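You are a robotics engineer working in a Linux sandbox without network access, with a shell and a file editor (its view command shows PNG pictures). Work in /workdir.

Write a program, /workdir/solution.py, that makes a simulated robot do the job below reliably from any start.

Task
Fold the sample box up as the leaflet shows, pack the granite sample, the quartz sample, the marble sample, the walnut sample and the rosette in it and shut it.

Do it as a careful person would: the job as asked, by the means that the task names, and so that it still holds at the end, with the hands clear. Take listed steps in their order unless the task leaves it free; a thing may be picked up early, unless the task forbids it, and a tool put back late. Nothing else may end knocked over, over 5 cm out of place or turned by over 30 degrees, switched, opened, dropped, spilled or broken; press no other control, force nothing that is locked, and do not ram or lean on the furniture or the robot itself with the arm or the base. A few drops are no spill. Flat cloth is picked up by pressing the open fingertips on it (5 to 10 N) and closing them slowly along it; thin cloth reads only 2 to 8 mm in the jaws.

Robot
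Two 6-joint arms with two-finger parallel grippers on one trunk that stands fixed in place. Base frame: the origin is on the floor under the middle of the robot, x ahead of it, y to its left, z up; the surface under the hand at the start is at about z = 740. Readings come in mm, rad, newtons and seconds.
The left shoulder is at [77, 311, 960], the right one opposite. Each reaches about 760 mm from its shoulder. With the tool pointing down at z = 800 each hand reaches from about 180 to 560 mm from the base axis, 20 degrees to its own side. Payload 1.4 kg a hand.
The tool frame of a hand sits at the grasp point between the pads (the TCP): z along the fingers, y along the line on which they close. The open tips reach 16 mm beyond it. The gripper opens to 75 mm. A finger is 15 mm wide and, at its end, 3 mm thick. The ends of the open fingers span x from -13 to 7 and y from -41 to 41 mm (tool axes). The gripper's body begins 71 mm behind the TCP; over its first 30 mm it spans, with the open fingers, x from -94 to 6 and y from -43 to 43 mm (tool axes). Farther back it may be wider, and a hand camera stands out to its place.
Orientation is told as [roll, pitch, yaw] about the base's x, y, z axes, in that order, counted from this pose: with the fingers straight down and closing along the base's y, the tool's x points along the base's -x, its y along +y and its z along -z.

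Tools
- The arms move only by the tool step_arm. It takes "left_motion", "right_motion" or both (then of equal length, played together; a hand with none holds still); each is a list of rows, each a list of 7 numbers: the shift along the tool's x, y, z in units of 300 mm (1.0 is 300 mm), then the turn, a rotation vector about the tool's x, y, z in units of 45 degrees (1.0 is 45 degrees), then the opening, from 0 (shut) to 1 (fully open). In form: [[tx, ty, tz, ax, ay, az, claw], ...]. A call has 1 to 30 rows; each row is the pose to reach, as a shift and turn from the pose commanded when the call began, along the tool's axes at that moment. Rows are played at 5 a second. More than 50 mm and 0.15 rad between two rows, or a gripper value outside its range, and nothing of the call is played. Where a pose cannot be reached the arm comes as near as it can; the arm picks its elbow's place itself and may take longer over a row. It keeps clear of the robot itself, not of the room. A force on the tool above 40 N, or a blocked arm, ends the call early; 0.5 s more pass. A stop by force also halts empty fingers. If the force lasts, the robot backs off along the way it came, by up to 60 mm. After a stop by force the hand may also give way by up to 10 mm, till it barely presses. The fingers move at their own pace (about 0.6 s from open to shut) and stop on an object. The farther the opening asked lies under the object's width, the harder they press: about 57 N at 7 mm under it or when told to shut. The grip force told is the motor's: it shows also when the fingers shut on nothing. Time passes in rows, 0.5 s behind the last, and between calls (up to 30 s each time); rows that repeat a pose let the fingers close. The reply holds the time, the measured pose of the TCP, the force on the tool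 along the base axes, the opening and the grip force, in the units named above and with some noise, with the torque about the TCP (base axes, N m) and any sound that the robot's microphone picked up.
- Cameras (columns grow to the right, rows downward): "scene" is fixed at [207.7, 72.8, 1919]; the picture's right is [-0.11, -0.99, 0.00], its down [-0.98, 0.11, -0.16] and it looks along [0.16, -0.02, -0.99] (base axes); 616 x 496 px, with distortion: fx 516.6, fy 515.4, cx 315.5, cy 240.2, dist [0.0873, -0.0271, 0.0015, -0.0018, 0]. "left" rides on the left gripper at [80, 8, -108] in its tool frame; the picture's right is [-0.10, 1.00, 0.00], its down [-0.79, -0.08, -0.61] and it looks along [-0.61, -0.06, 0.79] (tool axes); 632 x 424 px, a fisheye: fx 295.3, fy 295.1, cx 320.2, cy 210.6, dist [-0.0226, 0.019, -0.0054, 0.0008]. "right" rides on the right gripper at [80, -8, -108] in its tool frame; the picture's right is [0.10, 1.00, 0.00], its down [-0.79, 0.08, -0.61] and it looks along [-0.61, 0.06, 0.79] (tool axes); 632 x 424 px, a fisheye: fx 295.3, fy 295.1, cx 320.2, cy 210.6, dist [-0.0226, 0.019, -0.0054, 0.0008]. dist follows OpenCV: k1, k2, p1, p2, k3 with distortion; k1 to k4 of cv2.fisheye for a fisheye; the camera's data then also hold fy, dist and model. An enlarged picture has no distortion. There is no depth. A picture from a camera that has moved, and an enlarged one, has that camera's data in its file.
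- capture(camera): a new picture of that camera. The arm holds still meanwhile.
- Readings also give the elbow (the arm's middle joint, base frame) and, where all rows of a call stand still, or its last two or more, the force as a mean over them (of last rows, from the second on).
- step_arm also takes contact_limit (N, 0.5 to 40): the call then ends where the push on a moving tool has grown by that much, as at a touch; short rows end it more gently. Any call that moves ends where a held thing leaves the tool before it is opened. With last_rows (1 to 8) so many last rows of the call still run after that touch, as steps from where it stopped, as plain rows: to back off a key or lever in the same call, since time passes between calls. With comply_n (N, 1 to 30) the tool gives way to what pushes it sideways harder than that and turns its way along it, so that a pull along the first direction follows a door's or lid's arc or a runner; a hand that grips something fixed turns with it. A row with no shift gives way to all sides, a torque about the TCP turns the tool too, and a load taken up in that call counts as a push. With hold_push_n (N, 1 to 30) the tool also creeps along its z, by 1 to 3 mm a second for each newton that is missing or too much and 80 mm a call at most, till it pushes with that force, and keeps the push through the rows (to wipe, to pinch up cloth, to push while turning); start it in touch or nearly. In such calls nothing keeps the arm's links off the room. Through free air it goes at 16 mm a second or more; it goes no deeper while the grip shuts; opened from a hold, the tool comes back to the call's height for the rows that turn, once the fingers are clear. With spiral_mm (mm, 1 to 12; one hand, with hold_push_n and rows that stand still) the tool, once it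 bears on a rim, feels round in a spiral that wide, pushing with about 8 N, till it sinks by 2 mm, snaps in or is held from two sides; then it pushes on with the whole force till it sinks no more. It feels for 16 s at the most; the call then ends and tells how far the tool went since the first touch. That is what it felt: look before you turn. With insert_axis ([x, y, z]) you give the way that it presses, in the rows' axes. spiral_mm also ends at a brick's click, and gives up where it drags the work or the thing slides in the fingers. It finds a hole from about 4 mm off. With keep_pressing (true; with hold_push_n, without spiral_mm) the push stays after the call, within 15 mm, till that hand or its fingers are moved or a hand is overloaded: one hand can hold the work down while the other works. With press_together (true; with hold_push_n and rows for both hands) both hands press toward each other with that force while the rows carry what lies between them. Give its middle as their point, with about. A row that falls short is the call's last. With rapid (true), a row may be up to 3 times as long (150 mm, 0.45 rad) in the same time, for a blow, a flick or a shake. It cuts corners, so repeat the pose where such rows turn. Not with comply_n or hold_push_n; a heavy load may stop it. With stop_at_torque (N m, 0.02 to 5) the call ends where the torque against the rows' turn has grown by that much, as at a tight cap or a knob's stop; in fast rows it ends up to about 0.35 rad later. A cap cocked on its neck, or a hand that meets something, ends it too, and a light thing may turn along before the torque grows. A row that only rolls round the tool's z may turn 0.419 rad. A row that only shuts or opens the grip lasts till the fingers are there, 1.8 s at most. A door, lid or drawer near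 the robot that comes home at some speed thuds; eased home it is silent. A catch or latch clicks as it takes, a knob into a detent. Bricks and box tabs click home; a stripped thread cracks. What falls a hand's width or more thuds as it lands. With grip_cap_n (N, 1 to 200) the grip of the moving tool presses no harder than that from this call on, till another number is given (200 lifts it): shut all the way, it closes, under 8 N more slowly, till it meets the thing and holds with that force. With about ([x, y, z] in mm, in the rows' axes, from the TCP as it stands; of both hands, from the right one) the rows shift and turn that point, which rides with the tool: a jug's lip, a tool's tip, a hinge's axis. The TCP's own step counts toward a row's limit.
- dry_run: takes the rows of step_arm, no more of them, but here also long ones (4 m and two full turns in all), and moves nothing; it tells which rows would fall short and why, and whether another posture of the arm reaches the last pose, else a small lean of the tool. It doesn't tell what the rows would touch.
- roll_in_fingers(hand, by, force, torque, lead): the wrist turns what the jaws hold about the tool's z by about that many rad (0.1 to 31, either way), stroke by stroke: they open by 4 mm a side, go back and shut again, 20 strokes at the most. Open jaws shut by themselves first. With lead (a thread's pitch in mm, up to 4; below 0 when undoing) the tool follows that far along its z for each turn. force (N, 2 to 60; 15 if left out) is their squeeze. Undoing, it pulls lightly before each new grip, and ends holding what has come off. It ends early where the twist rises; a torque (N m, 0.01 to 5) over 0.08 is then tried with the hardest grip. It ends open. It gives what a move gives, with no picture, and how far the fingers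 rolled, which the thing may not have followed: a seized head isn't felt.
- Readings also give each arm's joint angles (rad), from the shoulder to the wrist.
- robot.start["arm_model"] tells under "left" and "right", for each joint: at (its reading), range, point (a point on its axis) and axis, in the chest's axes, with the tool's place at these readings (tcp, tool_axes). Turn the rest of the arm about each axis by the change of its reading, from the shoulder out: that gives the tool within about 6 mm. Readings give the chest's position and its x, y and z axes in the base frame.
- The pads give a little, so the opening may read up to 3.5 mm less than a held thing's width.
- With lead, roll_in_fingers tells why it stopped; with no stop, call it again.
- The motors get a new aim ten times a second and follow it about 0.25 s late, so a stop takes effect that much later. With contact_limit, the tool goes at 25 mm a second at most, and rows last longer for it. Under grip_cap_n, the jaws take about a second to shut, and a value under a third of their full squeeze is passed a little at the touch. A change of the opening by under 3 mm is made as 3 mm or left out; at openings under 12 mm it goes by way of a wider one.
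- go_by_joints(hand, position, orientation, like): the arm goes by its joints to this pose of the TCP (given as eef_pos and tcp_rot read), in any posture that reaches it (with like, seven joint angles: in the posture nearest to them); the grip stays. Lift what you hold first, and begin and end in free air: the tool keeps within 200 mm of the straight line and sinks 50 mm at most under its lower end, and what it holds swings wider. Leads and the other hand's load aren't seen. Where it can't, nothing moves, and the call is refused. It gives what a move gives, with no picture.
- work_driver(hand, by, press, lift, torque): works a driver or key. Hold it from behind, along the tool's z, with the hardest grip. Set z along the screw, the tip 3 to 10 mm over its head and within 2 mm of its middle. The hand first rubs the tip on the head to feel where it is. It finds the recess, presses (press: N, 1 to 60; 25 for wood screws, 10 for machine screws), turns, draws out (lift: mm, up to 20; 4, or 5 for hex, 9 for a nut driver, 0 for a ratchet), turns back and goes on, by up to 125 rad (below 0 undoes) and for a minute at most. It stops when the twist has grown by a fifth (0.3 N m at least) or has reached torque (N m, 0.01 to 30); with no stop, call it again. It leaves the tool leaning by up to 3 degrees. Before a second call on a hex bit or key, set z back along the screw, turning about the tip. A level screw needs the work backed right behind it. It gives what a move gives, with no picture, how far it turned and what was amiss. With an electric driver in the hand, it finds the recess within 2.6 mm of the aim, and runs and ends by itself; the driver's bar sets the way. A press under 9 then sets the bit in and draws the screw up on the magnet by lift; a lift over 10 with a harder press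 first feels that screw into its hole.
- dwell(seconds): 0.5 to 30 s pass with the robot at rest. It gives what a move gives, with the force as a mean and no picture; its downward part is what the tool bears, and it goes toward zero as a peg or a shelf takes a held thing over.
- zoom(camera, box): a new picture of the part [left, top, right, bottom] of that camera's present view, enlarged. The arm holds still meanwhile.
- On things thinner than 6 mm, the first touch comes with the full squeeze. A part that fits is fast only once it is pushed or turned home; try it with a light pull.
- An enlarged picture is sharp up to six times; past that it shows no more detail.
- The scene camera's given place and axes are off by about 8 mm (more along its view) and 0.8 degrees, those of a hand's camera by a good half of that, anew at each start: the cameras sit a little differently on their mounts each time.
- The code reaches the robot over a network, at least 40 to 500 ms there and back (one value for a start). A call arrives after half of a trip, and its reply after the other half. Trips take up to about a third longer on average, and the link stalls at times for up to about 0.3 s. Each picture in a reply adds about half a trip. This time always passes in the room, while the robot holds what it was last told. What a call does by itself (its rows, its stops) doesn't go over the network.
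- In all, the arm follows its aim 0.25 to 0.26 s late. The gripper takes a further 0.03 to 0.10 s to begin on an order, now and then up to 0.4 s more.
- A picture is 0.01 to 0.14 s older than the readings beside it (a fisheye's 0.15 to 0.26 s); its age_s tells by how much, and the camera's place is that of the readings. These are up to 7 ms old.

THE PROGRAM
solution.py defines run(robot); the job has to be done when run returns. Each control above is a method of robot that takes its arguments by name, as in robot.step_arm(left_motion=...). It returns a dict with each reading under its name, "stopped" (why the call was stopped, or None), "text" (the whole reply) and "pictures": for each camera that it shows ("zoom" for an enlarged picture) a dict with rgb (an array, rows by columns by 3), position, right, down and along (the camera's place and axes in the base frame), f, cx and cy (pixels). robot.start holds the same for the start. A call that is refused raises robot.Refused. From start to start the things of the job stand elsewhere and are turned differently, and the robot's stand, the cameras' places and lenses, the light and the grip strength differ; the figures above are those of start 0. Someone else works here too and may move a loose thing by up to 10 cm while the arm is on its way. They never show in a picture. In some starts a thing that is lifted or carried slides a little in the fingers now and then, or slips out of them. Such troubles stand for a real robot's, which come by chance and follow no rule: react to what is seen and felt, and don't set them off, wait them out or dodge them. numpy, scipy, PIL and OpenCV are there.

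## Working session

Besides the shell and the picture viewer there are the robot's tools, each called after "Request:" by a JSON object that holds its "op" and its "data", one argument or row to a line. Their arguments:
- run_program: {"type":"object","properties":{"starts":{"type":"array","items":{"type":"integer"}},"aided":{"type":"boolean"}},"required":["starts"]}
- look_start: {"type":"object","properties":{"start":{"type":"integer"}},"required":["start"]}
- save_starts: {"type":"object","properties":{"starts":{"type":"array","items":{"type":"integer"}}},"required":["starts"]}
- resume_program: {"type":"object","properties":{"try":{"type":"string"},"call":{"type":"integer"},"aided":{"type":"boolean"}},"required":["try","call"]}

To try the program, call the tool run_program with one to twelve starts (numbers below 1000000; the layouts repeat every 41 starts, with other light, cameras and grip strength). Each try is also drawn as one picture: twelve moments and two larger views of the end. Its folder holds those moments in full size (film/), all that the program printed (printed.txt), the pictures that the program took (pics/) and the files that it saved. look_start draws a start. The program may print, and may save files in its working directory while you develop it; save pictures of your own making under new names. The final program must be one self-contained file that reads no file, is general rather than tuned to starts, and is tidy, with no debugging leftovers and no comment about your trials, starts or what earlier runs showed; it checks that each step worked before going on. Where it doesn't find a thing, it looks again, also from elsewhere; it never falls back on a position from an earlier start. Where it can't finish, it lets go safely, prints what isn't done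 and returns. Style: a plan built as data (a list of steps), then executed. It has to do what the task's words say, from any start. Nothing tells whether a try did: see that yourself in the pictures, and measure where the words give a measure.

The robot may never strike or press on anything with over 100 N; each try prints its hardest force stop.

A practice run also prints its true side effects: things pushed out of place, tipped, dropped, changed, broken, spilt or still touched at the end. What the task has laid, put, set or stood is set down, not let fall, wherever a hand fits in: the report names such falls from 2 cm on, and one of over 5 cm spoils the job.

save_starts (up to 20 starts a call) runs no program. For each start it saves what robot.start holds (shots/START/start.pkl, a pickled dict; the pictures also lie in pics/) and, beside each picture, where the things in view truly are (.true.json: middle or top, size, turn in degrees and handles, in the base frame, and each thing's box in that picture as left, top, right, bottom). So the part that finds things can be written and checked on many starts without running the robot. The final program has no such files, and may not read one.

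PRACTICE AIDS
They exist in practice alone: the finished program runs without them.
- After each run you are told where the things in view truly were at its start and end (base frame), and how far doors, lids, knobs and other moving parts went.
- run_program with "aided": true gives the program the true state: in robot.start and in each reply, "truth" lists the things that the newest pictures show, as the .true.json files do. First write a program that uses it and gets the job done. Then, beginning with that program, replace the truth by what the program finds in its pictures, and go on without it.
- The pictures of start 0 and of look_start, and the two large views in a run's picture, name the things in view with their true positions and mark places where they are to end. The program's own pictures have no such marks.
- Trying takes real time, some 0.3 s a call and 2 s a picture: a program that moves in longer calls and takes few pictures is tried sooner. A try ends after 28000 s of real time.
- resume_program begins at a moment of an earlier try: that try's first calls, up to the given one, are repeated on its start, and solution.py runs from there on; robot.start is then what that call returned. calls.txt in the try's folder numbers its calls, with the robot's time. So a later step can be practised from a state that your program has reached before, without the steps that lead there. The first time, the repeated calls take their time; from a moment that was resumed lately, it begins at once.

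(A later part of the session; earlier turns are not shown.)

```bash
cd /workdir && cat src/a_base.py src/b_arm.py src/c_box.py
```

```text
from itertools import groupby, product

import numpy as np
import cv2
from scipy import ndimage
from scipy.optimize import least_squares
from scipy.sparse import csgraph, csr_matrix
from scipy.spatial.transform import Rotation

HANDS = ("left", "right")
OTHER = {"left": "right", "right": "left"}
TABLE_Z = 740.0
UP = np.array([0.0, 0.0, 1.0])
TOOL_DOWN = np.diag([-1.0, 1.0, -1.0])


class Trouble(Exception):
    """A step did not work."""


# ---------------------------------------------------------------- geometry

def vec(*v):
    return np.array(v, float)


def unit(v):
    v = np.asarray(v, float)
    return v / np.linalg.norm(v, axis=-1, keepdims=True)


def norm(v):
    return np.linalg.norm(v, axis=-1)


def sin(deg):
    return np.sin(np.radians(deg))


def cos(deg):
    return np.cos(np.radians(deg))


def wrap(deg, period=360.0):
    return (deg + period / 2) % period - period / 2


def rot(v):
    """Rotation matrix of a rotation vector."""
    return cv2.Rodrigues(np.asarray(v, float))[0]


def log_rot(R):
    return Rotation.from_matrix(R).as_rotvec()


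def about(axis, deg):
    """Rotation matrices about a unit axis, for one angle or an array of them."""
    K = np.cross(np.eye(3), axis)
    deg = np.asarray(deg, float)[..., None, None]
    return np.eye(3) + sin(deg) * K + (1 - cos(deg)) * (K @ K)


def rx(deg):
    return about((1, 0, 0), deg)


def ry(deg):
    return about((0, 1, 0), deg)


def rz(deg):
    return about((0, 0, 1), deg)


class Pose:
    """A place and a set of axes, or an array of them. `a @ b` chains poses, `a @ points` maps points."""

    def __init__(self, p=(0, 0, 0), R=None):
        self.p = np.array(p, float)
        self.R = np.eye(3) if R is None else np.array(R, float)

    @staticmethod
    def stack(poses):
        return Pose([a.p for a in poses], [a.R for a in poses])

    def __getitem__(self, index):
        return Pose(self.p[index], self.R[index])

    def __matmul__(self, other):
        if isinstance(other, Pose):
            return Pose(self @ other.p, self.R @ other.R)
        if self.R.ndim == 2:
            return np.asarray(other, float) @ self.R.T + self.p
        return np.einsum("...ij,...j->...i", self.R, np.asarray(other, float)) + self.p

    def spread(self, points):
        """All points mapped by each pose."""
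        return points @ np.swapaxes(self.R, -1, -2) + self.p[..., None, :]

    def inv(self):
        back = np.swapaxes(self.R, -1, -2)
        return Pose(-np.einsum("...ij,...j->...i", back, self.p), back)

    def shifted(self, d):
        return Pose(self.p + d, self.R)

    def towards(self, other, t):
        return Pose(self.p + t * (other.p - self.p), rot(t * log_rot(other.R @ self.R.T)) @ self.R)

    def yaw(self):
        return np.degrees(np.arctan2(self.R[..., 1, 0], self.R[..., 0, 0]))


def turn_about(point, R):
    point = np.asarray(point, float)
    return Pose(point - R @ point, R)


def on_table(x, y, yaw):
    return Pose(np.stack([x, y, np.full_like(x, TABLE_Z, float)], -1), rz(yaw))


def nudge(pose, x):
    return pose @ Pose(x[:3], rot(x[3:6]))


# -------------------------------------------------------------- kinematics
# Joints, in degrees and alike for both arms: azimuth, shoulder, elbow, wrist pitch, wrist swing, roll.

SHOULDER = {"left": vec(60, 300, 960), "right": vec(60, -300, 960)}
SHOULDER_OUT, UPPER_ARM, FOREARM, WRIST_LINK = 20.0, 264.0, np.hypot(245, 60), 74.0
FOREARM_KINK = np.degrees(np.arctan2(60, 245))
WRIST_TO_TCP = vec(44, 0, 166.3)
LOWEST = vec(-145, -88, FOREARM_KINK + 24, -88, -88, -118)
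HIGHEST = vec(145, 118, 175, 88, 88, 118)
LINK_MASS = vec(1.47, 0.98, 0.47, 0.40, 0.70)


def arm_points(hand, q):
    """The shoulder, the elbow and the two joints of the wrist."""
    pitch = np.cumsum(q[..., 1:4], -1) - (0, FOREARM_KINK, 0)
    links = vec(UPPER_ARM, FOREARM, WRIST_LINK)
    start = np.zeros_like(q[..., :1])
    out = SHOULDER_OUT + np.concatenate([start, np.cumsum(links * sin(pitch), -1)], -1)
    high = np.concatenate([start, np.cumsum(links * cos(pitch), -1)], -1)
    return SHOULDER[hand] + np.stack([out * cos(q[..., :1]), out * sin(q[..., :1]), high], -1)


def tool_at(hand, q):
    R = rz(q[..., 0]) @ ry(q[..., 1:4].sum(-1)) @ rx(q[..., 4]) @ rz(q[..., 5])
    return Pose(arm_points(hand, q)[..., 3, :] + R @ WRIST_TO_TCP, R)


def joints_for(hand, pose):
    """The joints for a pose; where it is too far, the elbow comes out below its range."""
    w = pose.p - pose.R @ WRIST_TO_TCP - SHOULDER[hand]
    azimuth = np.degrees(np.arctan2(w[..., 1], w[..., 0]))
    R = rz(-azimuth) @ pose.R
    swing = -np.degrees(np.arcsin(np.clip(R[..., 1, 2], -1, 1)))
    pitch = np.degrees(np.arctan2(R[..., 0, 2], R[..., 2, 2])) % 360
    across = R[..., 0, :] * cos(pitch)[..., None] - R[..., 2, :] * sin(pitch)[..., None]
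    roll = np.degrees(np.arctan2(-across[..., 1], across[..., 0]))
    out = norm(w[..., :2]) - SHOULDER_OUT - WRIST_LINK * sin(pitch)
    high = w[..., 2] - WRIST_LINK * cos(pitch)
    c = (out ** 2 + high ** 2 - UPPER_ARM ** 2 - FOREARM ** 2) / (2 * UPPER_ARM * FOREARM)
    bend = np.degrees(np.arccos(np.clip(c, -1, 1)))
    shoulder = np.degrees(np.arctan2(out, high) - np.arctan2(FOREARM * sin(bend), UPPER_ARM + FOREARM * cos(bend)))
    elbow = bend + FOREARM_KINK
    return np.stack([azimuth, shoulder, elbow - 60 * np.maximum(c - 1, 0), pitch - shoulder - elbow, swing, roll], -1)


def joint_room(q):
    """How far (degrees) the nearest joint is from the end of its range."""
    return np.minimum(q - LOWEST, HIGHEST - q).min(-1)


def joint_axes(hand, q):
    """A point on each joint's axis, and the axis."""
    points, R = arm_points(hand, q), rz(q[..., 0]) @ ry(q[..., 1:4].sum(-1))
    points = points[..., [0, 0, 1, 2, 3, 3], :]
    points[..., 0, :] = SHOULDER[hand]
    level = R[..., 1]
    return points, np.stack([UP + 0 * level, level, level, level, R[..., 0], (R @ rx(q[..., 4]))[..., 2]], -2)


def joint_torques(hand, q, wrench):
    """What the joints bear (N m) of a force (N) and torque (N mm) at the TCP."""
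    points, axes = joint_axes(hand, q)
    lever = tool_at(hand, q).p[..., None, :] - points
    return (axes * (np.cross(lever, wrench[..., None, :3]) + wrench[..., None, 3:])).sum(-1) / 1000


def weight_torques(hand, q):
    points, axes = joint_axes(hand, q)
    middles = np.r_[(points[1:5] + points[2:6]) / 2, [tool_at(hand, q) @ (-40, 0, -90)]]
    pull = np.outer(LINK_MASS, -9.81e-3 * UP)
    return np.array([0.0] + [axes[i] @ np.cross(middles[i - 1:] - points[i], pull[i - 1:]).sum(0) for i in range(1, 6)])


# ------------------------------------------------------------------ motion

FRICTION_LAG = vec(0.17, 0.36, 0.23, 0.17, 0.23, 0.17)    # degrees that a joint trails its aim
GIVE = np.degrees(1 / vec(80, 80, 80, 10, 10, 10))        # degrees per N m that a joint yields
SAG = vec(0, 0.035, 0.04, 0.35, 0.1, 0)                   # the same for what the readings don't show
LONGEST_LAG, LAG_PER_NEWTON = 42.0, 4.0                   # mm; an arm that trails its aim by more counts as blocked,
WIDEST_LAG = 8.4                                          # and so does one whose big joints trail by more degrees
OPEN = 75.0
TIP = vec(0, 0, 16)
NO_PUSH = np.zeros(6)


def camera_pose(picture):
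    R = np.c_[picture["right"], picture["down"], picture["along"]]
    return Pose(picture["position"], Rotation.from_matrix(R).as_matrix())


class Arm:
    """One arm. Poses are true ones: the readings corrected by the calibration."""

    def __init__(self, name, start):
        self.name = name
        self.offset = np.zeros(6)
        self.read(start)
        self.mount_told = self.told.inv() @ camera_pose(start["pictures"][name])
        self.mount = self.mount_told
        self.gap, self.in_doubt = OPEN, False
        self.aim_at_reading()

    def read(self, reply):
        n = self.name
        self.told = Pose(reply[n + "_eef_pos"], Rotation.from_euler("xyz", reply[n + "_tcp_rot"]).as_matrix() @ TOOL_DOWN)
        self.q = joints_for(n, self.told)
        self.width, self.grip = reply[n + "_gripper_width"], reply[n + "_grip_force"]
        self.force = np.array(reply[n + "_wrist_force"])

    def aim_at_reading(self):
        self.aim, self.q_goal, self.lead, self.push = self.told, self.q, np.zeros(6), NO_PUSH

    def recover_aim(self):
        """At rest in free air: where the arm is well off its goal after a stop, so is the commanded pose."""
        off = tool_at(self.name, self.q_goal).inv() @ self.told
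        if norm(off.p) > 3.5 or norm(log_rot(off.R)) > 0.025:
            self.aim = self.aim @ off
        self.in_doubt = False

    def bend(self, q):
        return self.offset + SAG * weight_torques(self.name, q)

    def pose_at(self, q):
        return tool_at(self.name, q + self.bend(q))

    @property
    def pose(self):
        return self.pose_at(self.q)

    @property
    def goal(self):
        return self.pose_at(self.q_goal)

    def solve(self, goal):
        """The joint readings at which the tool truly has this pose."""
        q = joints_for(self.name, goal)
        return q - self.bend(q)

    def next_aim(self, goal, push):
        """The pose to command so that the tool gets to `goal` and exerts the wrench `push`."""
        q = self.solve(goal)
        self.lead = np.clip(self.lead + 3 * (q - self.q_goal), -FRICTION_LAG, FRICTION_LAG)
        self.q_goal, self.push = q, push
        give = GIVE * joint_torques(self.name, q, push)
        excess = norm(tool_at(self.name, q + give).p - tool_at(self.name, q).p) - LAG_PER_NEWTON * norm(push[:3])
        q = q + self.lead + give / max(1, excess / LONGEST_LAG, np.abs(give[:3]).max() / WIDEST_LAG)
        return tool_at(self.name, np.clip(q, LOWEST + 0.2, HIGHEST - 0.2))


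class To:
    """A waypoint: pose, opening (mm) and loads; what is left out stays as it was.

    A load is a force (N) that the tool is to exert and the point of the tool where it does so."""

    def __init__(self, pose=None, gap=None, loads=None, speed=150.0, rows=1):
        self.pose, self.gap, self.loads, self.speed, self.rows = pose, gap, loads, speed, rows

    def placed(self, frame):
        return To(self.pose and frame @ self.pose, self.gap,
                  self.loads and [(frame.R @ force, point) for force, point in self.loads], self.speed, self.rows)

    def wrench(self, pose):
        return sum((np.r_[force, np.cross(pose.R @ point, force)] for force, point in self.loads), NO_PUSH)


class Body:
    """Both arms and the cameras."""

    def __init__(self, robot):
        self.robot = robot
        self.arms = {h: Arm(h, robot.start) for h in HANDS}
        self.heard = ""

    def take(self, reply):
        self.heard += str(reply.get("heard") or "")
        for arm in self.arms.values():
            arm.read(reply)
        return reply

    def wait(self, seconds):
        self.take(self.robot.dwell(seconds=seconds))

    @staticmethod
    def rows_of(arm, way):
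        pose, gap, push, rows = arm.goal, arm.gap, arm.push, []
        for to in way:
            end = to.pose or pose
            end_gap = gap if to.gap is None else float(np.clip(to.gap, 0, OPEN))
            end_push = push if to.loads is None else to.wrench(end)
            travel, turn = norm(end.p - pose.p), norm(log_rot(end.R @ pose.R.T))
            loading = norm(end_push[:3]) - norm(push[:3])
            n = int(np.ceil(max(to.rows, travel / (to.speed / 5), turn / (to.speed / 1500), loading / 3, -loading / 8) - 1e-6))
            for t in np.arange(1, n + 1) / n:
                rows.append((pose.towards(end, t), gap + t * (end_gap - gap), push + t * (end_push - push)))
            pose, gap, push = end, end_gap, end_push
        return rows

    def move(self, ways, frame=None, **options):
        """Plays waypoints, {hand: [waypoint, ...]}, given in `frame`; returns why it was stopped, or None."""
        rows = {h: self.rows_of(self.arms[h], [to.placed(frame) if frame else to for to in way]) for h, way in ways.items()}
        longest = vec(47, 0.14) * (3 if options.get("rapid") else 1)
        aims = [{h: (self.arms[h].aim, self.arms[h].gap) for h in rows}]
        for i in range(max(len(r) for r in rows.values())):
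            last, new = aims[-1], {}
            for h, r in rows.items():
                pose, gap, push = r[min(i, len(r) - 1)]
                new[h] = (self.arms[h].next_aim(pose, push), gap)
            steps = [last[h][0].inv() @ new[h][0] for h in rows]
            n = int(max((vec(norm(d.p), norm(log_rot(d.R))) / longest).max() for d in steps)) + 1
            aims += [{h: (last[h][0].towards(new[h][0], k / n), new[h][1]) for h in rows} for k in range(1, n + 1)]
        for first in range(1, len(aims), 30):
            motion = {}
            for h in rows:
                arm = self.arms[h]
                origin, motion[h + "_motion"] = arm.aim.inv(), []
                for arm.aim, arm.gap in (row[h] for row in aims[first:first + 30]):
                    d = origin @ arm.aim
                    motion[h + "_motion"].append([*(d.p / 300), *(log_rot(d.R) / (np.pi / 4)), arm.gap / OPEN])
            reply = self.take(self.robot.step_arm(**motion, **options))
            for h in rows:
                self.arms[h].in_doubt |= any("out of reach" in key for key in reply)
            if reply["stopped"]:
                for arm in self.arms.values():
                    arm.in_doubt = True
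                    arm.aim_at_reading()
                return reply["stopped"]
        return None

    def swing(self, hand, stops, gap=None):
        """Waypoints that take the arm by its joints through the joint angles `stops`."""
        arm, way = self.arms[hand], []
        q = arm.q_goal
        for end in np.clip(stops, LOWEST + 1, HIGHEST - 1):
            poses = tool_at(hand, q + np.outer(np.linspace(0, 1, 9), end - q))
            turn = sum(norm(log_rot(b @ a.T)) for a, b in zip(poses.R, poses.R[1:]))
            n = int(np.ceil(max(norm(np.diff(poses.p, axis=0)).sum() / 70, turn / 0.26)))
            way += [To(arm.pose_at(q + (end - q) * k / n), gap, [], speed=1000) for k in range(1, n + 1)]
            q = end
        return way


# ----------------------------------------------------------------- the box
# Box frame: origin on the table under the middle of the floor, y toward the lid, z up.

CARD = 3.0
HALF_OUTLINE = [
    (36.5, -188.6), (37.7, -191.5), (68.9, -191.5), (70.7, -188.6), (90.7, -188.6), (94.2, -133.8), (97.6, -133.6),
    (97.4, -79.3), (100.2, -79.3), (100.2, -138), (135.8, -138), (145.8, -118), (146, -79.2), (147.8, -79.2),
    (147.8, 79.2), (146, 79.2), (145.8, 118), (135.8, 138), (100.2, 138), (100.2, 79.2), (97.2, 79.2), (97, 134),
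    (93, 134), (92.9, 140), (100.8, 141.7), (110.7, 148.4), (119, 157.9), (127.9, 171.5), (135.3, 187.5),
    (135.3, 263.7), (93.2, 279.7), (93, 287), (87.7, 287), (75.7, 330)]


def mirrored(half):
    return np.array(half + [(-x, y) for x, y in half[::-1]], float)


OUTLINE = mirrored(HALF_OUTLINE)
SLOTS = [np.array([(s * 34.7, -77.4), (s * 34.7, -72.5), (s * 71.9, -72.5), (s * 71.9, -77.4)])[::s] for s in (1, -1)]


def edge_points(polygons, step=5.0, shortest=8.0):
    """Points along the sides of anticlockwise polygons, with their outward normals."""
    points, normals = [], []
    for polygon in polygons:
        for a, b in zip(polygon, np.roll(polygon, -1, 0)):
            length = np.linalg.norm(b - a)
            if length >= shortest:
                n = max(1, int((length - 4) / step))
                d = (b - a) / length
                points.append(a + np.outer(2 + (np.arange(n) + 0.5) / n * (length - 4), d))
                normals.append(np.tile([d[1], -d[0]], (n, 1)))
    return np.concatenate(points), np.concatenate(normals)


class Panel:
    """A panel as it lies in the flat blank: its parent, a point of its crease, the way out from there, its corners."""

    def __init__(self, parent, crease, out, corners, spread=45.0, width=None):
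        self.parent, self.crease, self.out = parent, vec(*crease, CARD / 2), vec(*out, 0)
        self.axis = np.cross(self.out, UP)
        corners = np.array(corners, float)
        area = (corners[:, 0] * np.roll(corners[:, 1], -1) - corners[:, 1] * np.roll(corners[:, 0], -1)).sum()
        self.corners = corners if area > 0 else corners[::-1]
        self.width = np.median(np.sort((self.corners - crease) @ out)[-2:]) if width is None else width
        self.grips = (-spread, 0, spread)
        low, high = corners.min(0) + 8, corners.max(0) - 4
        inside = [p for p in np.mgrid[low[0]:high[0]:16, low[1]:high[1]:16].reshape(2, -1).T
                  if cv2.pointPolygonTest(np.float32(corners), tuple(p), False) > 0]
        flat = np.array([*self.corners, *edge_points([self.corners], 12)[0], *inside])
        self.points = np.c_[flat, np.full(len(flat), CARD / 2)]

    def frame(self, along=0.0):
        """On the table under the crease: x outward, y along the crease."""
        return Pose(self.crease * (1, 1, 0) - along * self.axis, np.c_[self.out, -self.axis, UP])


PANELS = {
    "floor": Panel(None, (0, 0), (0, 1), mirrored([(96.5, -81.6), (96.5, 81.6)])),
    "front wall": Panel("floor", (0, -81.6), (0, -1), mirrored([(97.5, -132.6), (97.5, -81.6)])),
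    "wall top": Panel("front wall", (0, -132.6), (0, -1), mirrored([(93.8, -139.5), (94.2, -132.6)])),
    "inner wall": Panel("wall top", (0, -139.5), (0, -1), mirrored(HALF_OUTLINE[:5] + [(93.8, -139.5)]), 15, 49.1),
    "back wall": Panel("floor", (0, 81.6), (0, 1), mirrored([(97.1, 81.6), (97.1, 132.6)])),
    "lid": Panel("back wall", (0, 132.6), (0, 1), mirrored([(93, 132.6), (93, 285.7)])),
    "lid flap": Panel("lid", (0, 285.7), (0, 1), mirrored([(88, 285.7), (75.7, 330)]), 30)}
SIDES = {"right": 1, "left": -1}
for side, s in SIDES.items():
    PANELS[side + " side"] = Panel("floor", (s * 96.5, 0), (s, 0), [(s * x, y) for x, y in (
        (96.5, -78), (147.8, -78), (147.8, 78), (96.5, 78))])
    for end, e in (("front", -1), ("back", 1)):
        PANELS[f"{side} {end} ear"] = Panel(side + " side", (s * 123, e * 78), (0, e), [(s * x, e * y) for x, y in (
            (100.2, 78), (100.2, 138), (135.8, 138), (145.8, 118), (146, 78))])
    PANELS[side + " lid wing"] = Panel("lid", (s * 92.4, 225), (s, 0), [(s * x, y) for x, y in (
        [(92.4, 140)] + HALF_OUTLINE[24:30] + [(92.4, 280)])], 20)


def fold(angles):
    """Where each panel's flat coordinates get to with the creases at these angles (numbers or arrays)."""
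    poses = {}
    for name, panel in PANELS.items():
        R = about(panel.axis, angles.get(name, 0.0))
        turn = Pose(panel.crease - R @ panel.crease, R)
        poses[name] = poses[panel.parent] @ turn if panel.parent else turn
    return poses


def card_points(angles, without=()):
    poses = fold(angles)
    return np.concatenate([poses[name] @ panel.points for name, panel in PANELS.items() if name not in without])


# Each sample's length, width and height, and its place in the box: x, y and the axis along which the fingers close.
SAMPLES = {"granite sample": (50, 50, 20), "quartz sample": (50, 50, 20), "marble sample": (50, 50, 20),
           "walnut sample": (70, 45, 19), "rosette": (56, 56, 20)}
PLACES = {"granite sample": (-58, 34, "y"), "quartz sample": (58, 34, "y"), "marble sample": (0, 34, "y"),
          "walnut sample": (-40, -30, "y"), "rosette": (42, -30, "x")}    # x, y and the way the fingers close
HOLD = vec(-89, -67), vec(89, 72)                                         # the floor that wings and flap leave free
LATCHED = {"front wall": 89.5, "wall top": 79.0, "inner wall": 100.0, "right side": 89.0, "left side": 89.0,
           "right front ear": 90.0, "left front ear": 90.0}               # the angles that the tabs keep


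def latched(angles):
    return all(abs(angles[name] - angle) < 1.5 for name, angle in LATCHED.items())


def sample_points(name):
    """Points round the top of a sample, in its own frame."""
    length, width, height = SAMPLES[name]
    return np.array([(x * length / 2, y * width / 2, height) for x, y in product(np.linspace(-1, 1, 5), repeat=2)])
```

```bash
cd /workdir && sed -n 1,330p src/e_strokes.py
```

```text
# ----------------------------------------------------------------- strokes
# A stroke gives the waypoints of one hand in the frame of the box.

def upright(camera, lean=0.0, toward=0.0):
    """Tool axes with the fingers down and the camera toward azimuth `camera`; the top then leans toward `toward`."""
    return rz(toward) @ ry(lean) @ rz(camera - toward) @ np.diag([1.0, -1.0, -1.0])


def across(lean, side, tilt):
    """Tool axes for fingers that close across a crease. The top leans outward by `lean` and toward the camera,
    which is on `side`, by `tilt`."""
    return ry(lean) @ rx(-tilt * side) @ upright(90 * side)


def tool(at, R, point=TIP):
    """The pose that has `point` of the tool at `at`."""
    return Pose(at - R @ point, R)


def rim(width, angle, strip=0.0):
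    """The lower edge of a panel's free rim in its crease's frame; a strip behind the crease turns half as far."""
    return vec(0, 0, CARD / 2) + ry(-angle) @ vec(width, 0, -CARD / 2) + (ry(-angle / 2) - np.eye(3)) @ vec(strip, 0, 0)


class Stroke:
    hands = HANDS
    touches = ()      # the panels that it is meant to touch
    moves = {}        # the angles to which it takes panels
    beside = [slice(None)]    # the keys that it is at during each stroke of the other hand
    cost = 0.0        # how much less it is liked than the plainest of its kind
    farthest = 900.0  # how far from the shoulder the arm is firm enough for it

    def keys(self):
        """The waypoints by which its room is judged; the first is where it begins."""
        raise NotImplementedError


class Flip(Stroke):
    """Starts a panel off the table: one fingertip pins the card behind the crease, the other grips the rim and
    the hand rolls over."""

    ROLL, PIN, SQUEEZE = 34.0, 24.0, 17
    farthest = 475.0

    def __init__(self, name, angles, along, side, tilt):
        self.frame, self.side, self.tilt = PANELS[name].frame(along), side, tilt
        self.pin = vec(-2.5 if name == "inner wall" else -4, 0, CARD)
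        self.span = rim(PANELS[name].width, max(angles[name], 0))[0] + 1
        self.touches, self.cost = (name,), abs(tilt) / 2 + abs(along) / 30

    @classmethod
    def kinds(cls, name, angles):
        return [cls(name, angles, a, s, t) for a in PANELS[name].grips for s in (1, -1) for t in (-15, 0, 15)]

    def at(self, roll, wider=0.0, shift=(0, 0, 0), pin=0.0, lift=0.0, **how):
        gap = self.span + wider
        inner, outer = vec(6 * np.sign(self.tilt), -self.side * (gap / 2 + 3), 16), vec(0, self.side * gap / 2, 16)
        pose = tool(self.pin + shift, across(3 - roll, self.side, self.tilt), inner)
        lift = lift * (ry(-roll) @ UP)
        return To(pose, gap if wider else None, [(-pin * UP - lift, inner), (lift, outer)], **how).placed(self.frame)

    def land(self):
        return [self.at(0, 7, (-2, 0, 8)), self.at(0, 7, (-2, 0, -1), speed=50), self.at(0, 7, (-2, 0, -1), self.PIN - 3, -7, speed=100)]

    def gripped(self, width):
        """Takes in where the fingers found the rim; tells whether they did."""
        off = self.span - 1 - width
        self.pin[0] += np.clip(off, -6, 6)
        self.span -= np.clip(off, -6, 6)
        return abs(off) < 9

    def roll(self, start, end):
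        return [self.at(a, pin=self.PIN, lift=6 * min(a / 24, 1)) for a in np.linspace(start, end, 3)[1:]]

    def leave(self, roll=ROLL):
        return [self.at(roll, 12, pin=8, rows=2), self.at(roll, 12, (0, 0, 2)), self.at(roll, 12, (0, 0, 50))]

    def keys(self):
        return [self.at(0, 7, (-2, 0, 65)), self.land()[-1], self.at(self.ROLL, 1, pin=self.PIN, lift=6), self.leave()[-1]]


class Bend(Stroke):
    """Forks the rim of a raised panel, pinches it and bends it well over, so that it springs back about upright."""

    def __init__(self, name, angles, along, side, tilt, lean, top):
        panel, self.top = PANELS[name], top
        self.frame, self.width, self.side, self.tilt = panel.frame(along), panel.width, side, tilt
        self.rest, self.strip = max(angles[name], 13), 6.9 * (name == "inner wall")
        self.lean = min(lean, 90 - self.rest)
        self.depth = min((rim(self.width, self.rest)[2] - 3 * sin(self.lean) - 0.5) / cos(self.lean) - 6 * abs(sin(tilt)), 24)
        self.touches = (name, *(n for n in PANELS if PANELS[n].parent == name))
        self.cost = abs(tilt) / 3 + abs(along) / 30 + abs(lean - 15) / 2 + (124 - top) * 0.6

    @classmethod
    def kinds(cls, name, angles, tops):
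        return [cls(name, angles, *how) for how in product(PANELS[name].grips, (1, -1), (-15, 0, 15), (15, 8), tops)]

    def gap(self, angle):
        slant = max(90 - self.lean - angle, 0)
        return (self.depth * sin(slant) + CARD) / cos(slant)

    def at(self, angle, wider=0.0, shift=(0, 0, 0), press=0.0, **how):
        gap = min(self.gap(angle) + max(wider, 0), OPEN)
        place = rim(self.width, angle, self.strip * (angle > self.rest)) + shift
        pose = tool(place, across(min(self.lean, 90 - angle), self.side, self.tilt), vec(0, self.side * gap / 2, 16 - self.depth))
        return To(pose, gap + min(wider, 0), [(-press * UP, TIP)], **how).placed(self.frame)

    def fork(self):
        return [self.at(self.rest, 12, (8, 0, 30)), self.at(self.rest, 12, (5, 0, 0), speed=80), self.at(self.rest, rows=2)]

    def bend(self):
        return ([self.at(a, -2) for a in np.linspace(self.rest, 90 - self.lean, 9)[1:]] + [self.at(90 - self.lean, -3)]
                + [self.at(a, -3, press=4) for a in np.linspace(90 - self.lean, self.top, 8)[1:]] + [To(rows=2)])

    def leave(self):
        return [self.at(a, -3) for a in (self.top - 18, 85, 75)] + [self.at(75, 24, (8, 0, 0), rows=2), self.at(75, 24, (10, 0, 50))]

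    def keys(self):
        return [self.at(self.rest, 12, (8, 0, 60)), self.fork()[1], self.at(90, -3), self.at(self.top, -3, press=4), self.leave()[-1]]


class Flatten(Stroke):
    """One fingertip pins the lid; the other finger closes on a standing wing or flap and lays it down, so that it
    springs back past upright."""

    LEAN, PIN, WIDE, NARROW = 22.0, 55.0, 72.0, 22.0

    def __init__(self, name, along, side, tilt):
        self.frame, self.side, self.tilt = PANELS[name].frame(along), side, tilt
        self.touches, self.cost = (name,), abs(tilt) / 3 + abs(along) / 30

    @classmethod
    def kinds(cls, name):
        return [cls(name, a, s, t) for a in PANELS[name].grips for s in (1, -1) for t in (-15, 0, 15)]

    def at(self, gap, out=0.0, up=0.0, pin=0.0, lay=0.0, **how):
        inner, outer = vec(6 * np.sign(self.tilt), -self.side * (gap / 2 + 3), 16), vec(0, self.side * gap / 2, 16)
        pose = tool(vec(out - self.PIN, 0, CARD + up), across(-self.LEAN, self.side, self.tilt), inner)
        return To(pose, gap, [(-pin * UP, inner), (-lay * UP, outer)], **how).placed(self.frame)

    def fork(self):
        return [self.at(OPEN, 22, 10), self.at(OPEN, 0, 6, speed=80), self.at(self.WIDE, 0, -1, 12, speed=100)]

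    def bend(self):
        return [self.at(gap, 0, -1, 12, lay, rows=3) for gap, lay in ((60, 3), (48, 8), (36, 12), (self.NARROW, 16))] + [To(rows=2)]

    def leave(self):
        return [self.at(45, 0, -1, 8, 3, rows=3), self.at(self.WIDE, 0, -1, 4, rows=4), self.at(OPEN, 4, 6), self.at(OPEN, 8, 55)]

    def keys(self):
        return [self.at(OPEN, 22, 60), self.fork()[0], self.fork()[-1], self.bend()[-2]]


class Hold(Stroke):
    """The shut fingertips pressed on the floor of the box."""

    def __init__(self, place, camera, lean, toward, press):
        self.place, self.R, self.press = vec(*place, CARD), upright(camera, lean, toward), press
        self.corner = vec(6, 3, 16) * np.r_[-np.sign(np.round(self.R[2, :2], 2)), 1]
        self.cost = abs(lean - 20) / 4 + abs(place[0]) / 6

    @classmethod
    def kinds(cls, rows, press=18.0):
        return [cls((x, y), c + t, lean, t, press) for x in (-40, 0, 40) for y in rows for t in range(0, 360, 45)
                for lean, c in ((10, 0), (25, 0), (25, 45), (25, -45), (25, 90), (25, -90), (40, 75), (40, -75))]

    def at(self, height, press=0.0, **how):
        return To(tool(self.place + height * UP, self.R, self.corner), 0, [(-press * UP, self.corner)], **how)

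    def land(self):
        return [self.at(8), self.at(-1, speed=50), self.at(-1, self.press, speed=100)]

    def leave(self):
        return [self.at(-1), self.at(85)]

    def keys(self):
        return [self.at(85), self.at(0, self.press)]


class Twist(Stroke):
    """Pinches an ear from above and turns it round its crease."""

    WALL = 80.0

    def __init__(self, name, angles, side, tilt):
        wall = PANELS[name].parent
        self.frame, self.side, self.tilt = PANELS[wall].frame(), side, tilt
        self.end = np.sign(PANELS[name].out[1] * PANELS[wall].out[0])
        self.rest, self.start, self.top = angles[wall], angles[name], 127.0 if "back" in name else 110.0
        self.touches, self.moves, self.cost = (name, wall), {name: self.top, wall: self.WALL}, abs(tilt) / 3

    @classmethod
    def kinds(cls, name, angles):
        return [cls(name, angles, s, t) for s in (1, -1) for t in (-15, 0, 15)]

    def at(self, angle, gap=0.0, out=0.0, wall=WALL, **how):
        radius = 32 if self.side != self.end else 42
        ear = turn_about((0, 0, CARD / 2), ry(90 - wall)) @ turn_about((0, self.end * 78, 0), rz(self.end * angle))
        pose = ear @ tool(vec(0, self.end * (78 + radius), 30 + out), across(0, self.side, self.tilt))
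        return To(pose, gap, [], **how).placed(self.frame)

    def fork(self):
        to_rest = Pose(self.frame.R @ (rim(45, self.rest) - rim(45, self.WALL)))
        return [self.at(self.start, 40, 60).placed(to_rest), self.at(self.start, 40, speed=100).placed(to_rest), self.at(self.start, 3, rows=3)]

    def bend(self):
        return ([self.at(a, speed=np.interp(a, (30, 80), (150, 50))) for a in np.linspace(self.start, self.top, 10)]
                + [self.at(self.top, rows=3)])

    def leave(self):
        wall = (self.WALL + self.rest) / 2
        return [self.at(90), self.at(75), self.at(75, 36, wall=wall, rows=3), self.at(75, 36, 60, wall=wall)]

    def keys(self):
        return self.fork()[:2] + [self.at(a) for a in (55, self.top)] + self.leave()[-1:]


class Raise(Stroke):
    """Pinches the standing inner wall and lifts the front wall by it."""

    TOP, DEPTH = 78.0, 22.0
    touches, moves = ("front wall", "wall top", "inner wall"), {"front wall": TOP, "inner wall": 30}

    def __init__(self, angles, side, tilt):
        self.frame, self.side, self.tilt = PANELS["front wall"].frame(), side, tilt
        self.start, self.rest = angles["front wall"], angles["wall top"] + angles["inner wall"]
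        self.cost = abs(tilt) / 3

    @classmethod
    def kinds(cls, angles):
        return [cls(angles, s, t) for s in (1, -1) for t in (-15, 0, 15)]

    def at(self, angle, gap=0.0, out=0.0, lift=0.0, **how):
        slope = min(self.rest + angle, np.interp(angle, (0, self.TOP), (self.rest + 15, 105)))
        place = vec(0, 0, CARD / 2) + ry(-angle) @ vec(57.9, 0, 0) + ry(-slope) @ vec(49.1 - self.DEPTH + out, 0, 0)
        return To(tool(place, across(90 - slope, self.side, self.tilt)), gap, [(ry(-angle) @ UP * lift, TIP)], **how).placed(self.frame)

    def fork(self):
        return [self.at(self.start, 44, 60), self.at(self.start, 44, speed=100), self.at(self.start, 3, rows=3), self.at(self.start)]

    def bend(self):
        return [self.at(a, lift=2.5, speed=100) for a in np.linspace(self.start, self.TOP, 9)[1:]] + [self.at(self.TOP, lift=2.5, rows=2)]

    def leave(self):
        return [self.at(60), self.at(42), self.at(42, 40, rows=3), self.at(42, 40, 45)]

    def keys(self):
        return self.fork()[:2] + [self.at(35), self.bend()[-1]] + self.leave()[-1:]


class Heave(Stroke):
    """Pinches a wing hard and swings the lid and the back wall up by it."""

    TOP = 78.0
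    touches = ("back wall", "lid", "lid flap", "right lid wing", "left lid wing")
    moves = {"back wall": TOP, "lid": 0}

    def __init__(self, wing, angles, camera, tilt, slant):
        name = wing + " lid wing"
        self.sign, self.camera, self.tilt, self.slant = SIDES[wing], camera, tilt, slant
        self.rest, self.back, self.lid = angles[name], angles["back wall"], angles["lid"]
        self.frame = PANELS[name].frame(self.sign * np.interp(tilt, (20, 60), (-25, 5)))
        self.cost = abs(tilt - 30) / 10 + abs(slant - 98) / 5

    @classmethod
    def kinds(cls, angles):
        grips = [(-1, 0), (-1, 20), (1, 15), (1, 30), (1, 45), (1, 60)]
        return [cls(w, angles, c, t, slant) for w in SIDES for c, t in grips for slant in (98, 106)]

    def at(self, back, lid, gap=0.0, out=0.0, pull=0.0, **how):
        R = across(90 - self.slant, self.sign * self.camera, self.tilt * self.camera)
        place = vec(0, 0, CARD / 2) + ry(-(self.rest if gap else self.slant)) @ vec(17, 0, 0)
        flat = self.frame @ tool(place - out * R[:, 2], R)
        hinge = flat.inv() @ vec(92 * self.sign, 132.6, 1.5)
        pose = fold({"back wall": back, "lid": lid})["lid"] @ flat
        return To(pose, gap, [(rx(back) @ UP * pull, hinge)], **how)

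    def fork(self):
        start = self.back, self.lid
        return [self.at(*start, 40, 55), self.at(*start, 40, speed=100), self.at(*start, 3, rows=3), self.at(*start)]

    def bend(self):
        way = np.linspace((self.back, self.lid), (self.TOP, -7), 8)[1:]
        return [self.at(b, lid, pull=np.interp(b, (20, 80), (2, 4)), speed=120) for b, lid in way] + [To(rows=2)]

    def leave(self):
        rest = 36
        return [self.at(rest + 15, -3, pull=1), self.at(rest, -3), self.at(rest, -3, 40, rows=3), self.at(rest, -3, 40, 55)]

    def keys(self):
        return self.fork()[:2] + self.bend()[3:7:3] + self.leave()[-1:]


class Shove(Stroke):
    """Shut fingertips reach behind one end of the raised back wall and push it toward the holding hand."""

    TOP = 95.0
    touches = ("back wall", "lid", "right back ear", "left back ear", "right lid wing", "left lid wing")
    moves = {"back wall": TOP, "lid": 3}

    def __init__(self, angles, end, behind, lean, camera):
        self.end, self.rest, self.behind, self.lean, self.camera = end, angles["back wall"], behind, lean, camera
        self.cost = abs(lean - 50) / 3 + abs(behind) / 10

    @classmethod
    def kinds(cls, angles):
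        return [cls(angles, *how) for how in product((1, -1), (-15, 0, 15), (42, 50), (-90, 90))]

    def at(self, angle, clear=0.0, out=0.0, push=0.0, **how):
        along, normal = vec(0, cos(angle), sin(angle)), vec(0, -sin(angle), cos(angle))
        place = vec(self.end * (80 + out), 81.6, 1.5) + 42 * along - (7 + clear) * normal + UP * max(out - 45, 0) * 1.5
        toward = 90 - self.end * (90 - np.interp(angle, (50, 105), (self.behind, 45)))
        R = upright(toward + self.end * self.camera, np.interp(angle, (50, 105), (self.lean, 30)), toward)
        return To(tool(place, R), 0, [(push * (normal - vec(0.7 * self.end, 0, 0)), TIP)], **how)

    def fork(self):
        return [self.at(self.rest, 8, 45), self.at(self.rest, 8, speed=80)]

    def bend(self):
        way = np.linspace(self.rest, self.TOP, 8)
        return [self.at(a, push=np.interp(a, (self.rest, 70, 95), (0, 2.5, 4.5)), speed=80) for a in way] + [To(rows=2)]

    def leave(self):
        return [self.at(self.TOP - 5, push=2), self.at(60), self.at(55, 10), self.at(55, 10, 45), self.at(55, 10, 80)]

    def keys(self):
        return [self.at(self.rest, 8, 80)] + self.fork() + self.bend()[-2:-1]
```

```bash
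cd /workdir && sed -n 331,610p src/e_strokes.py
```

```text
class Pinch(Stroke):
    """Pinches a side from above at an angle, to carry the box or to set the side upright."""

    def __init__(self, name, angles, along, side, tilt, angle):
        self.frame, self.side, self.tilt = PANELS[name].frame(along), side, tilt
        self.name, self.rest, self.angle = name, angles[name], max(angle, min(angles[name], 90))
        self.touches = (name, *(n for n in PANELS if PANELS[n].parent == name))
        self.cost = abs(tilt) / 3 + abs(along) / 30 + abs(self.angle - self.rest) / 8

    @classmethod
    def kinds(cls, name, angles, upright, places=(-50, 0, 50)):
        return [cls(name, angles, *how) for how in product(places, (1, -1), (-15, 0, 15, 30), upright)]

    def at(self, angle=None, gap=0.0, out=0.0, press=0.0, **how):
        place = vec(0, 0, CARD / 2 + out) + ry(-(angle or self.angle)) @ vec(47, 0, 0)
        return To(tool(place, across(90 - self.angle, self.side, self.tilt), vec(0, 0, 0)), gap, [(-press * UP, TIP)], **how).placed(self.frame)

    def land(self, press=0.0):
        return [self.at(self.rest, 44, speed=100), self.at(gap=6, rows=4), self.at(), self.at(press=press, rows=3)]

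    def leave(self):
        slack = (self.rest + self.angle) / 2
        return [self.at(rows=2), self.at(slack, 44, rows=3), self.at(slack, 44, 60)]

    def keys(self):
        return [self.at(self.rest, 44, 60), self.at(self.rest, 44), self.at()]


class Roll(Stroke):
    """One finger stands the front wall up and backs it; the other rolls the inner wall down over the ears.
    The palm then presses the tabs into their slots."""

    LEVER, PALM_TILT = 35.0, -28.0
    touches = ("front wall", "wall top", "inner wall", "right front ear", "left front ear", "right side", "left side")
    moves, beside = {"front wall": 90, "inner wall": 78}, [slice(0, 4), slice(3, 4), slice(3, 4), slice(3, 5), slice(4, 7)]

    def __init__(self, angles, side, along, tilt):
        self.side, self.along, self.tilt, self.rest = side, side * along, tilt, min(angles["front wall"], 60)
        self.lead, self.cost = 0.0, abs(tilt) / 5

    @classmethod
    def kinds(cls, angles):
        return [cls(angles, s, a, t) for s in (1, -1) for a in (42, 58) for t in (-12, 0, 12)]

    def at(self, y, z, lean, gap, back=(0, 0), lead=(0, 0), tilt=None, speed=80, **how):
        """The backing pad's tip is at (y, z); `back` and `lead` are the two fingers' forces."""
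        tips = [vec(0, k * self.side * gap / 2, 16) for k in (1, -1)]
        pose = tool(vec(self.along, y + self.lead, z), rz(-90) @ across(lean, self.side, self.tilt if tilt is None else tilt), tips[0])
        return To(pose, gap, [(vec(0, *f), tip) for f, tip in zip((back, lead), tips)], speed, **how)

    def behind(self, angle, clear=0.0, out=0.0, gap=OPEN, **how):
        along, normal = vec(-cos(angle), sin(angle)), vec(sin(angle), cos(angle))
        force = 0.08 * (angle - self.rest) * normal
        return self.at(*(vec(-81.6, 1.5) + (38 + out) * along - (1.5 + clear) * normal), 65, gap, force, **how)

    def land(self):
        return [self.behind(self.rest, 10, 62), self.behind(self.rest, 14, 30, speed=150), self.behind(self.rest, 12)]

    def stand(self):
        return [self.behind(a) for a in np.linspace(self.rest, 86, 6)]

    def beak(self, gap=24, load=1.0):
        return self.at(-84, 40, 65 - 8 * load, gap, (4 + 1.2 * load, -3.5 * load), (0, -9 * load), rows=4)

    def over(self, height, lean, gap, back=0.0, press=0.0, reach=LEVER, **how):
        """The leading tip is over the inner wall, `reach` inside the front wall."""
        return self.at(reach - 81.6 - gap * cos(lean), height - gap * sin(lean), lean, gap, (back, 0), (0, -press), **how)

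    def roll(self):
        return [self.at(-84, 40, 60, 48, (4, -1), rows=4), self.over(80, 48, 56, 4, rows=3), self.over(66, 40, 49, 4, 3, rows=3),
                self.over(62, 38, 48, 2, 9, rows=3)]

    def push(self, height, press):
        """The fork narrows as it sinks, so that the leading tip stays on the inner wall's face."""
        lean, gap = np.interp(height, (35, 55), (8, 15)), np.interp(height, (25, 35, 45, 55), (20, 28, 34, 38))
        return self.at(-84.5, height - gap * sin(lean), lean, gap, lead=(0, -press), tilt=self.PALM_TILT, rows=4)

    def palm(self, height, press=0.0, gap=0.0, **how):
        corner, pose = vec(-80, 0, -71), tool(vec(self.along, -77.5, 0), rz(-90) @ across(0, self.side, self.PALM_TILT))
        return To(pose.shifted(UP * (56 + height - (pose @ corner)[2])), gap, [(-press * UP, corner)], **how)

    def leave(self):
        return [self.palm(0), self.palm(2, gap=70, rows=3), self.palm(30, gap=70), self.at(-116, 90, 10, 70)]

    def keys(self):
        return (self.land()[::2] + [self.stand()[-1], self.beak(), self.roll()[-1], self.push(55, 24)]
                + [self.palm(0, 30, 12), self.leave()[-1]])


def lid_point(back, opening, along, depth=0.0):
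    """A point `along` the lid from its hinge and `depth` under it; `opening` is the lid's slope above the rim."""
    return (vec(0, 81.6, 1.5) + 51 * vec(0, cos(back), sin(back)) + along * vec(0, -cos(opening), sin(opening))
            - depth * vec(0, sin(opening), cos(opening)))


SHUT_FINGERS = np.array([(x, y, -z) for z in np.arange(0, 36.0) for x in (6, -6 - z) for y in (-3 - z / 5.6, 3 + z / 5.6)])


def back_wall_at(angles, opening):
    """A push on the lid brings the back wall upright before the lid's own crease gives."""
    return min(angles["back wall"] + 0.9 * (180 - angles["back wall"] - angles["lid"] - opening), 90)


class Swing(Stroke):
    """Shut fingers reach behind one edge of the lid and swing it over till it is ajar."""

    INSET, LEVER, AJAR = 24.0, 50.0, 23.0
    firmer = 0.0    # how much harder than usual the creases push back
    touches = ("back wall", "lid", "lid flap", "right lid wing", "left lid wing")
    moves = {"back wall": 90, "lid": 90 - AJAR}

    def __init__(self, angles, end, lean, turn, camera):
        self.angles, self.end, self.lean, self.turn, self.camera = dict(angles), end, lean, turn, camera
        self.start = 180 - angles["back wall"] - angles["lid"]
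        self.cost = abs(lean - 45) / 4 + abs(turn) / 8

    @classmethod
    def kinds(cls, angles):
        return [cls(angles, *how) for how in product((1, -1), (35, 45, 55), (-30, -15, 0, 15), (-90, -135, 180))]

    def at(self, opening, clear=0.0, away=(0, 0, 0), press=0.0, counter=0.0, speed=100, **how):
        toward = 90 - self.end * (90 - self.turn)
        R = upright(toward + self.end * self.camera, np.interp(opening, (40, 100), (30, self.lean)), toward)
        normal, fingers = rx(-opening) @ UP, SHUT_FINGERS @ R.T
        sunk = (fingers @ normal)[fingers[:, 0] * self.end < self.INSET + 1.5].min()
        place = lid_point(back_wall_at(self.angles, opening), opening, self.LEVER, sunk - 1.5 - clear)
        return To(tool(place + (vec(92.4 - self.INSET, 0, 0) + away) * (self.end, 1, 1), R), 0,
                  [(-press * normal - vec(0, counter, 0), TIP)], speed, **how)

    def fork(self):
        return [self.at(self.start, 12, (35, 0, 0), speed=150), self.at(self.start, 12)]

    def bend(self):
        return [self.at(a, press=2) for a in np.linspace(self.start, min(self.start, 55), 5)]

    def lower(self, opening):
        return [self.at(opening, press=2 + self.firmer, speed=30, rows=2), To(rows=2)]

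    def hold(self):
        return self.at(22, press=4 + self.firmer, counter=2, rows=6)

    def tuck(self):
        return [self.at(8, press=9 + self.firmer, counter=1, speed=30), To(rows=2)]

    def press(self):
        return [to for press in (11, 17) for to in (self.at(0, press=press, speed=30), To(rows=4))] + [self.at(0)]

    def opening(self, tip):
        """The lid's slope, as the place of the fingertips on it tells."""
        slopes = np.arange(-20, 100, 4.0)
        return np.interp(0, [(rx(-a) @ UP) @ (self.at(a).pose @ TIP - tip) for a in slopes], slopes)

    def leave(self):
        return [self.at(45), self.at(65), self.at(80, 6), self.at(80, 10, (60, 0, 30))]

    def keys(self):
        return [self.at(self.start, 12, (55, -15, 45)), self.fork()[-1], self.at(80), self.at(self.AJAR), self.leave()[-1]]


class Prop(Swing):
    """Holds the back wall steep by the lid, so that the back ears slide in along it while the sides come upright."""

    AJAR = 98.0

    def bend(self):
        return [self.at(a, press=np.interp(a, (self.AJAR, 130), (1.2, 0))) for a in np.linspace(self.start, self.AJAR, 5)]

    def leave(self):
        return [self.at(115), self.at(125, 6), self.at(125, 10, (55, -15, 45))]

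    def keys(self):
        return [self.at(self.start, 12, (55, -15, 45)), self.fork()[-1], self.at(self.AJAR)]


class Guide(Stroke):
    """Shut fingertips hold the box by the top of its front wall, and then push the flap in over it."""

    TOP, IN, HIGH = -78.0, -69.0, 61.0
    touches = ("front wall", "wall top", "inner wall", "right front ear", "left front ear", "lid", "lid flap")

    def __init__(self, along, side, lean, tilt):
        self.along, self.R = along, rz(-90) @ across(lean, side, tilt)
        self.cost, self.lead = abs(along) / 15 + abs(lean - 22) / 4 + abs(tilt) / 6, np.zeros(3)

    @classmethod
    def kinds(cls):
        return [cls(*how) for how in product((-30, 0, 30), (1, -1), (16, 22, 30), (-15, 0, 15, 30))]

    def at(self, y=TOP, z=56.0, push=(0, 0, 0), speed=60, **how):
        return To(tool(vec(self.along, y, z) + self.lead, self.R), 0, [(vec(*push), TIP)], speed, **how)

    def land(self):
        return [self.at(z=64, speed=100), self.at(rows=3), self.at(push=(0, 0, -9), rows=3)]

    def make_way(self):
        return [self.at(z=60, rows=3), self.at(-108, 64)]

    def push_in(self, deeper=0):
        return self.at(self.IN + deeper, self.HIGH, (0, 3.0, 0), speed=40, rows=4)

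    def leave(self):
        return [self.at(-88, 68), self.at(-112, 115, speed=150)]

    def keys(self):
        return [self.at(-112, 115), self.land()[-1], self.push_in()]


class Take(Stroke):
    """Grips a sample across its width, in the sample's frame."""

    FORCE, TILTS = 35, (0, 12, 22)

    def __init__(self, name, quarter, tilt, spare=25):
        self.width, self.tilt, self.wide = SAMPLES[name][1], tilt, min(SAMPLES[name][1] + spare, OPEN)
        turn = rz(90 * quarter)
        self.grip = tool(turn @ vec(0, -3 * sin(tilt), 4 + 6 * sin(tilt)), turn @ across(0, 1, tilt))
        self.cost = abs(tilt - 10) / 6 + (25 - spare) / 2

    @classmethod
    def kinds(cls, name):
        quarters = (1, 3) if SAMPLES[name][0] > SAMPLES[name][1] else range(4)
        return [cls(name, *how) for how in product(quarters, cls.TILTS, (25, 11))]

    def at(self, height, gap=0.0, **how):
        return To(self.grip.shifted(height * UP), gap, [], **how)

    def keys(self):
        return [self.at(68, self.wide), self.at(0, self.wide)]


class Put(Take):
    """Sets a sample down at a place in the box."""

    hands = ("left",)

    def __init__(self, name, place, quarter, tilt):
        super().__init__(name, quarter, tilt)
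        self.place, self.grip = place, place @ self.grip

    @classmethod
    def kinds(cls, name, place=None):
        place = place or Pose((*PLACES[name][:2], CARD))
        return [cls(name, place, *how) for how in product((1, 3) if PLACES[name][2] == "y" else (0, 2), cls.TILTS)]

    def keys(self):
        return [self.at(65, self.width), self.at(0, self.width + 6)]


class Slide(Stroke):
    """The shut fingers lean over a sample, bear on its far top edge and draw it along; in the sample's frame."""

    PRESS = 3.0

    def __init__(self, name, heading, length, lean, camera):
        half, self.way = vec(*SAMPLES[name][:2]) / 2, vec(cos(heading), sin(heading), 0)
        self.edge = UP * SAMPLES[name][2] - self.way * ((half / (np.abs(self.way[:2]) + 1e-6)).min() + 2)
        self.length, self.R = length, upright(heading + camera, lean, heading)
        self.touch = vec(0, 5.5 * np.sign(-self.R[2, 1]), 16 - min(10 / cos(lean), 16))
        self.cost = abs(wrap(heading, 90)) / 2 + abs(lean - 40) / 5 + length / 40

    @classmethod
    def kinds(cls, name):
        return [cls(name, *how) for how in product(range(0, 360, 15), (40, 75, 110, 150), (25, 40, 55), (90, -90))]

    def at(self, along, height=0.0, press=0.0, **how):
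        return To(tool(self.edge + along * self.way + height * UP, self.R, self.touch), 0, [(-press * UP, self.touch)], **how)

    def draw(self):
        return [self.at(-4, 8), self.at(-2, 0, self.PRESS, speed=40), self.at(self.length, 0, self.PRESS, speed=80), To(rows=2)]

    def leave(self):
        return [self.at(self.length - 5, 6), self.at(self.length - 15, 55)]

    def keys(self):
        return [self.at(-4, 50), self.at(-4), self.at(self.length), self.leave()[-1]]
```

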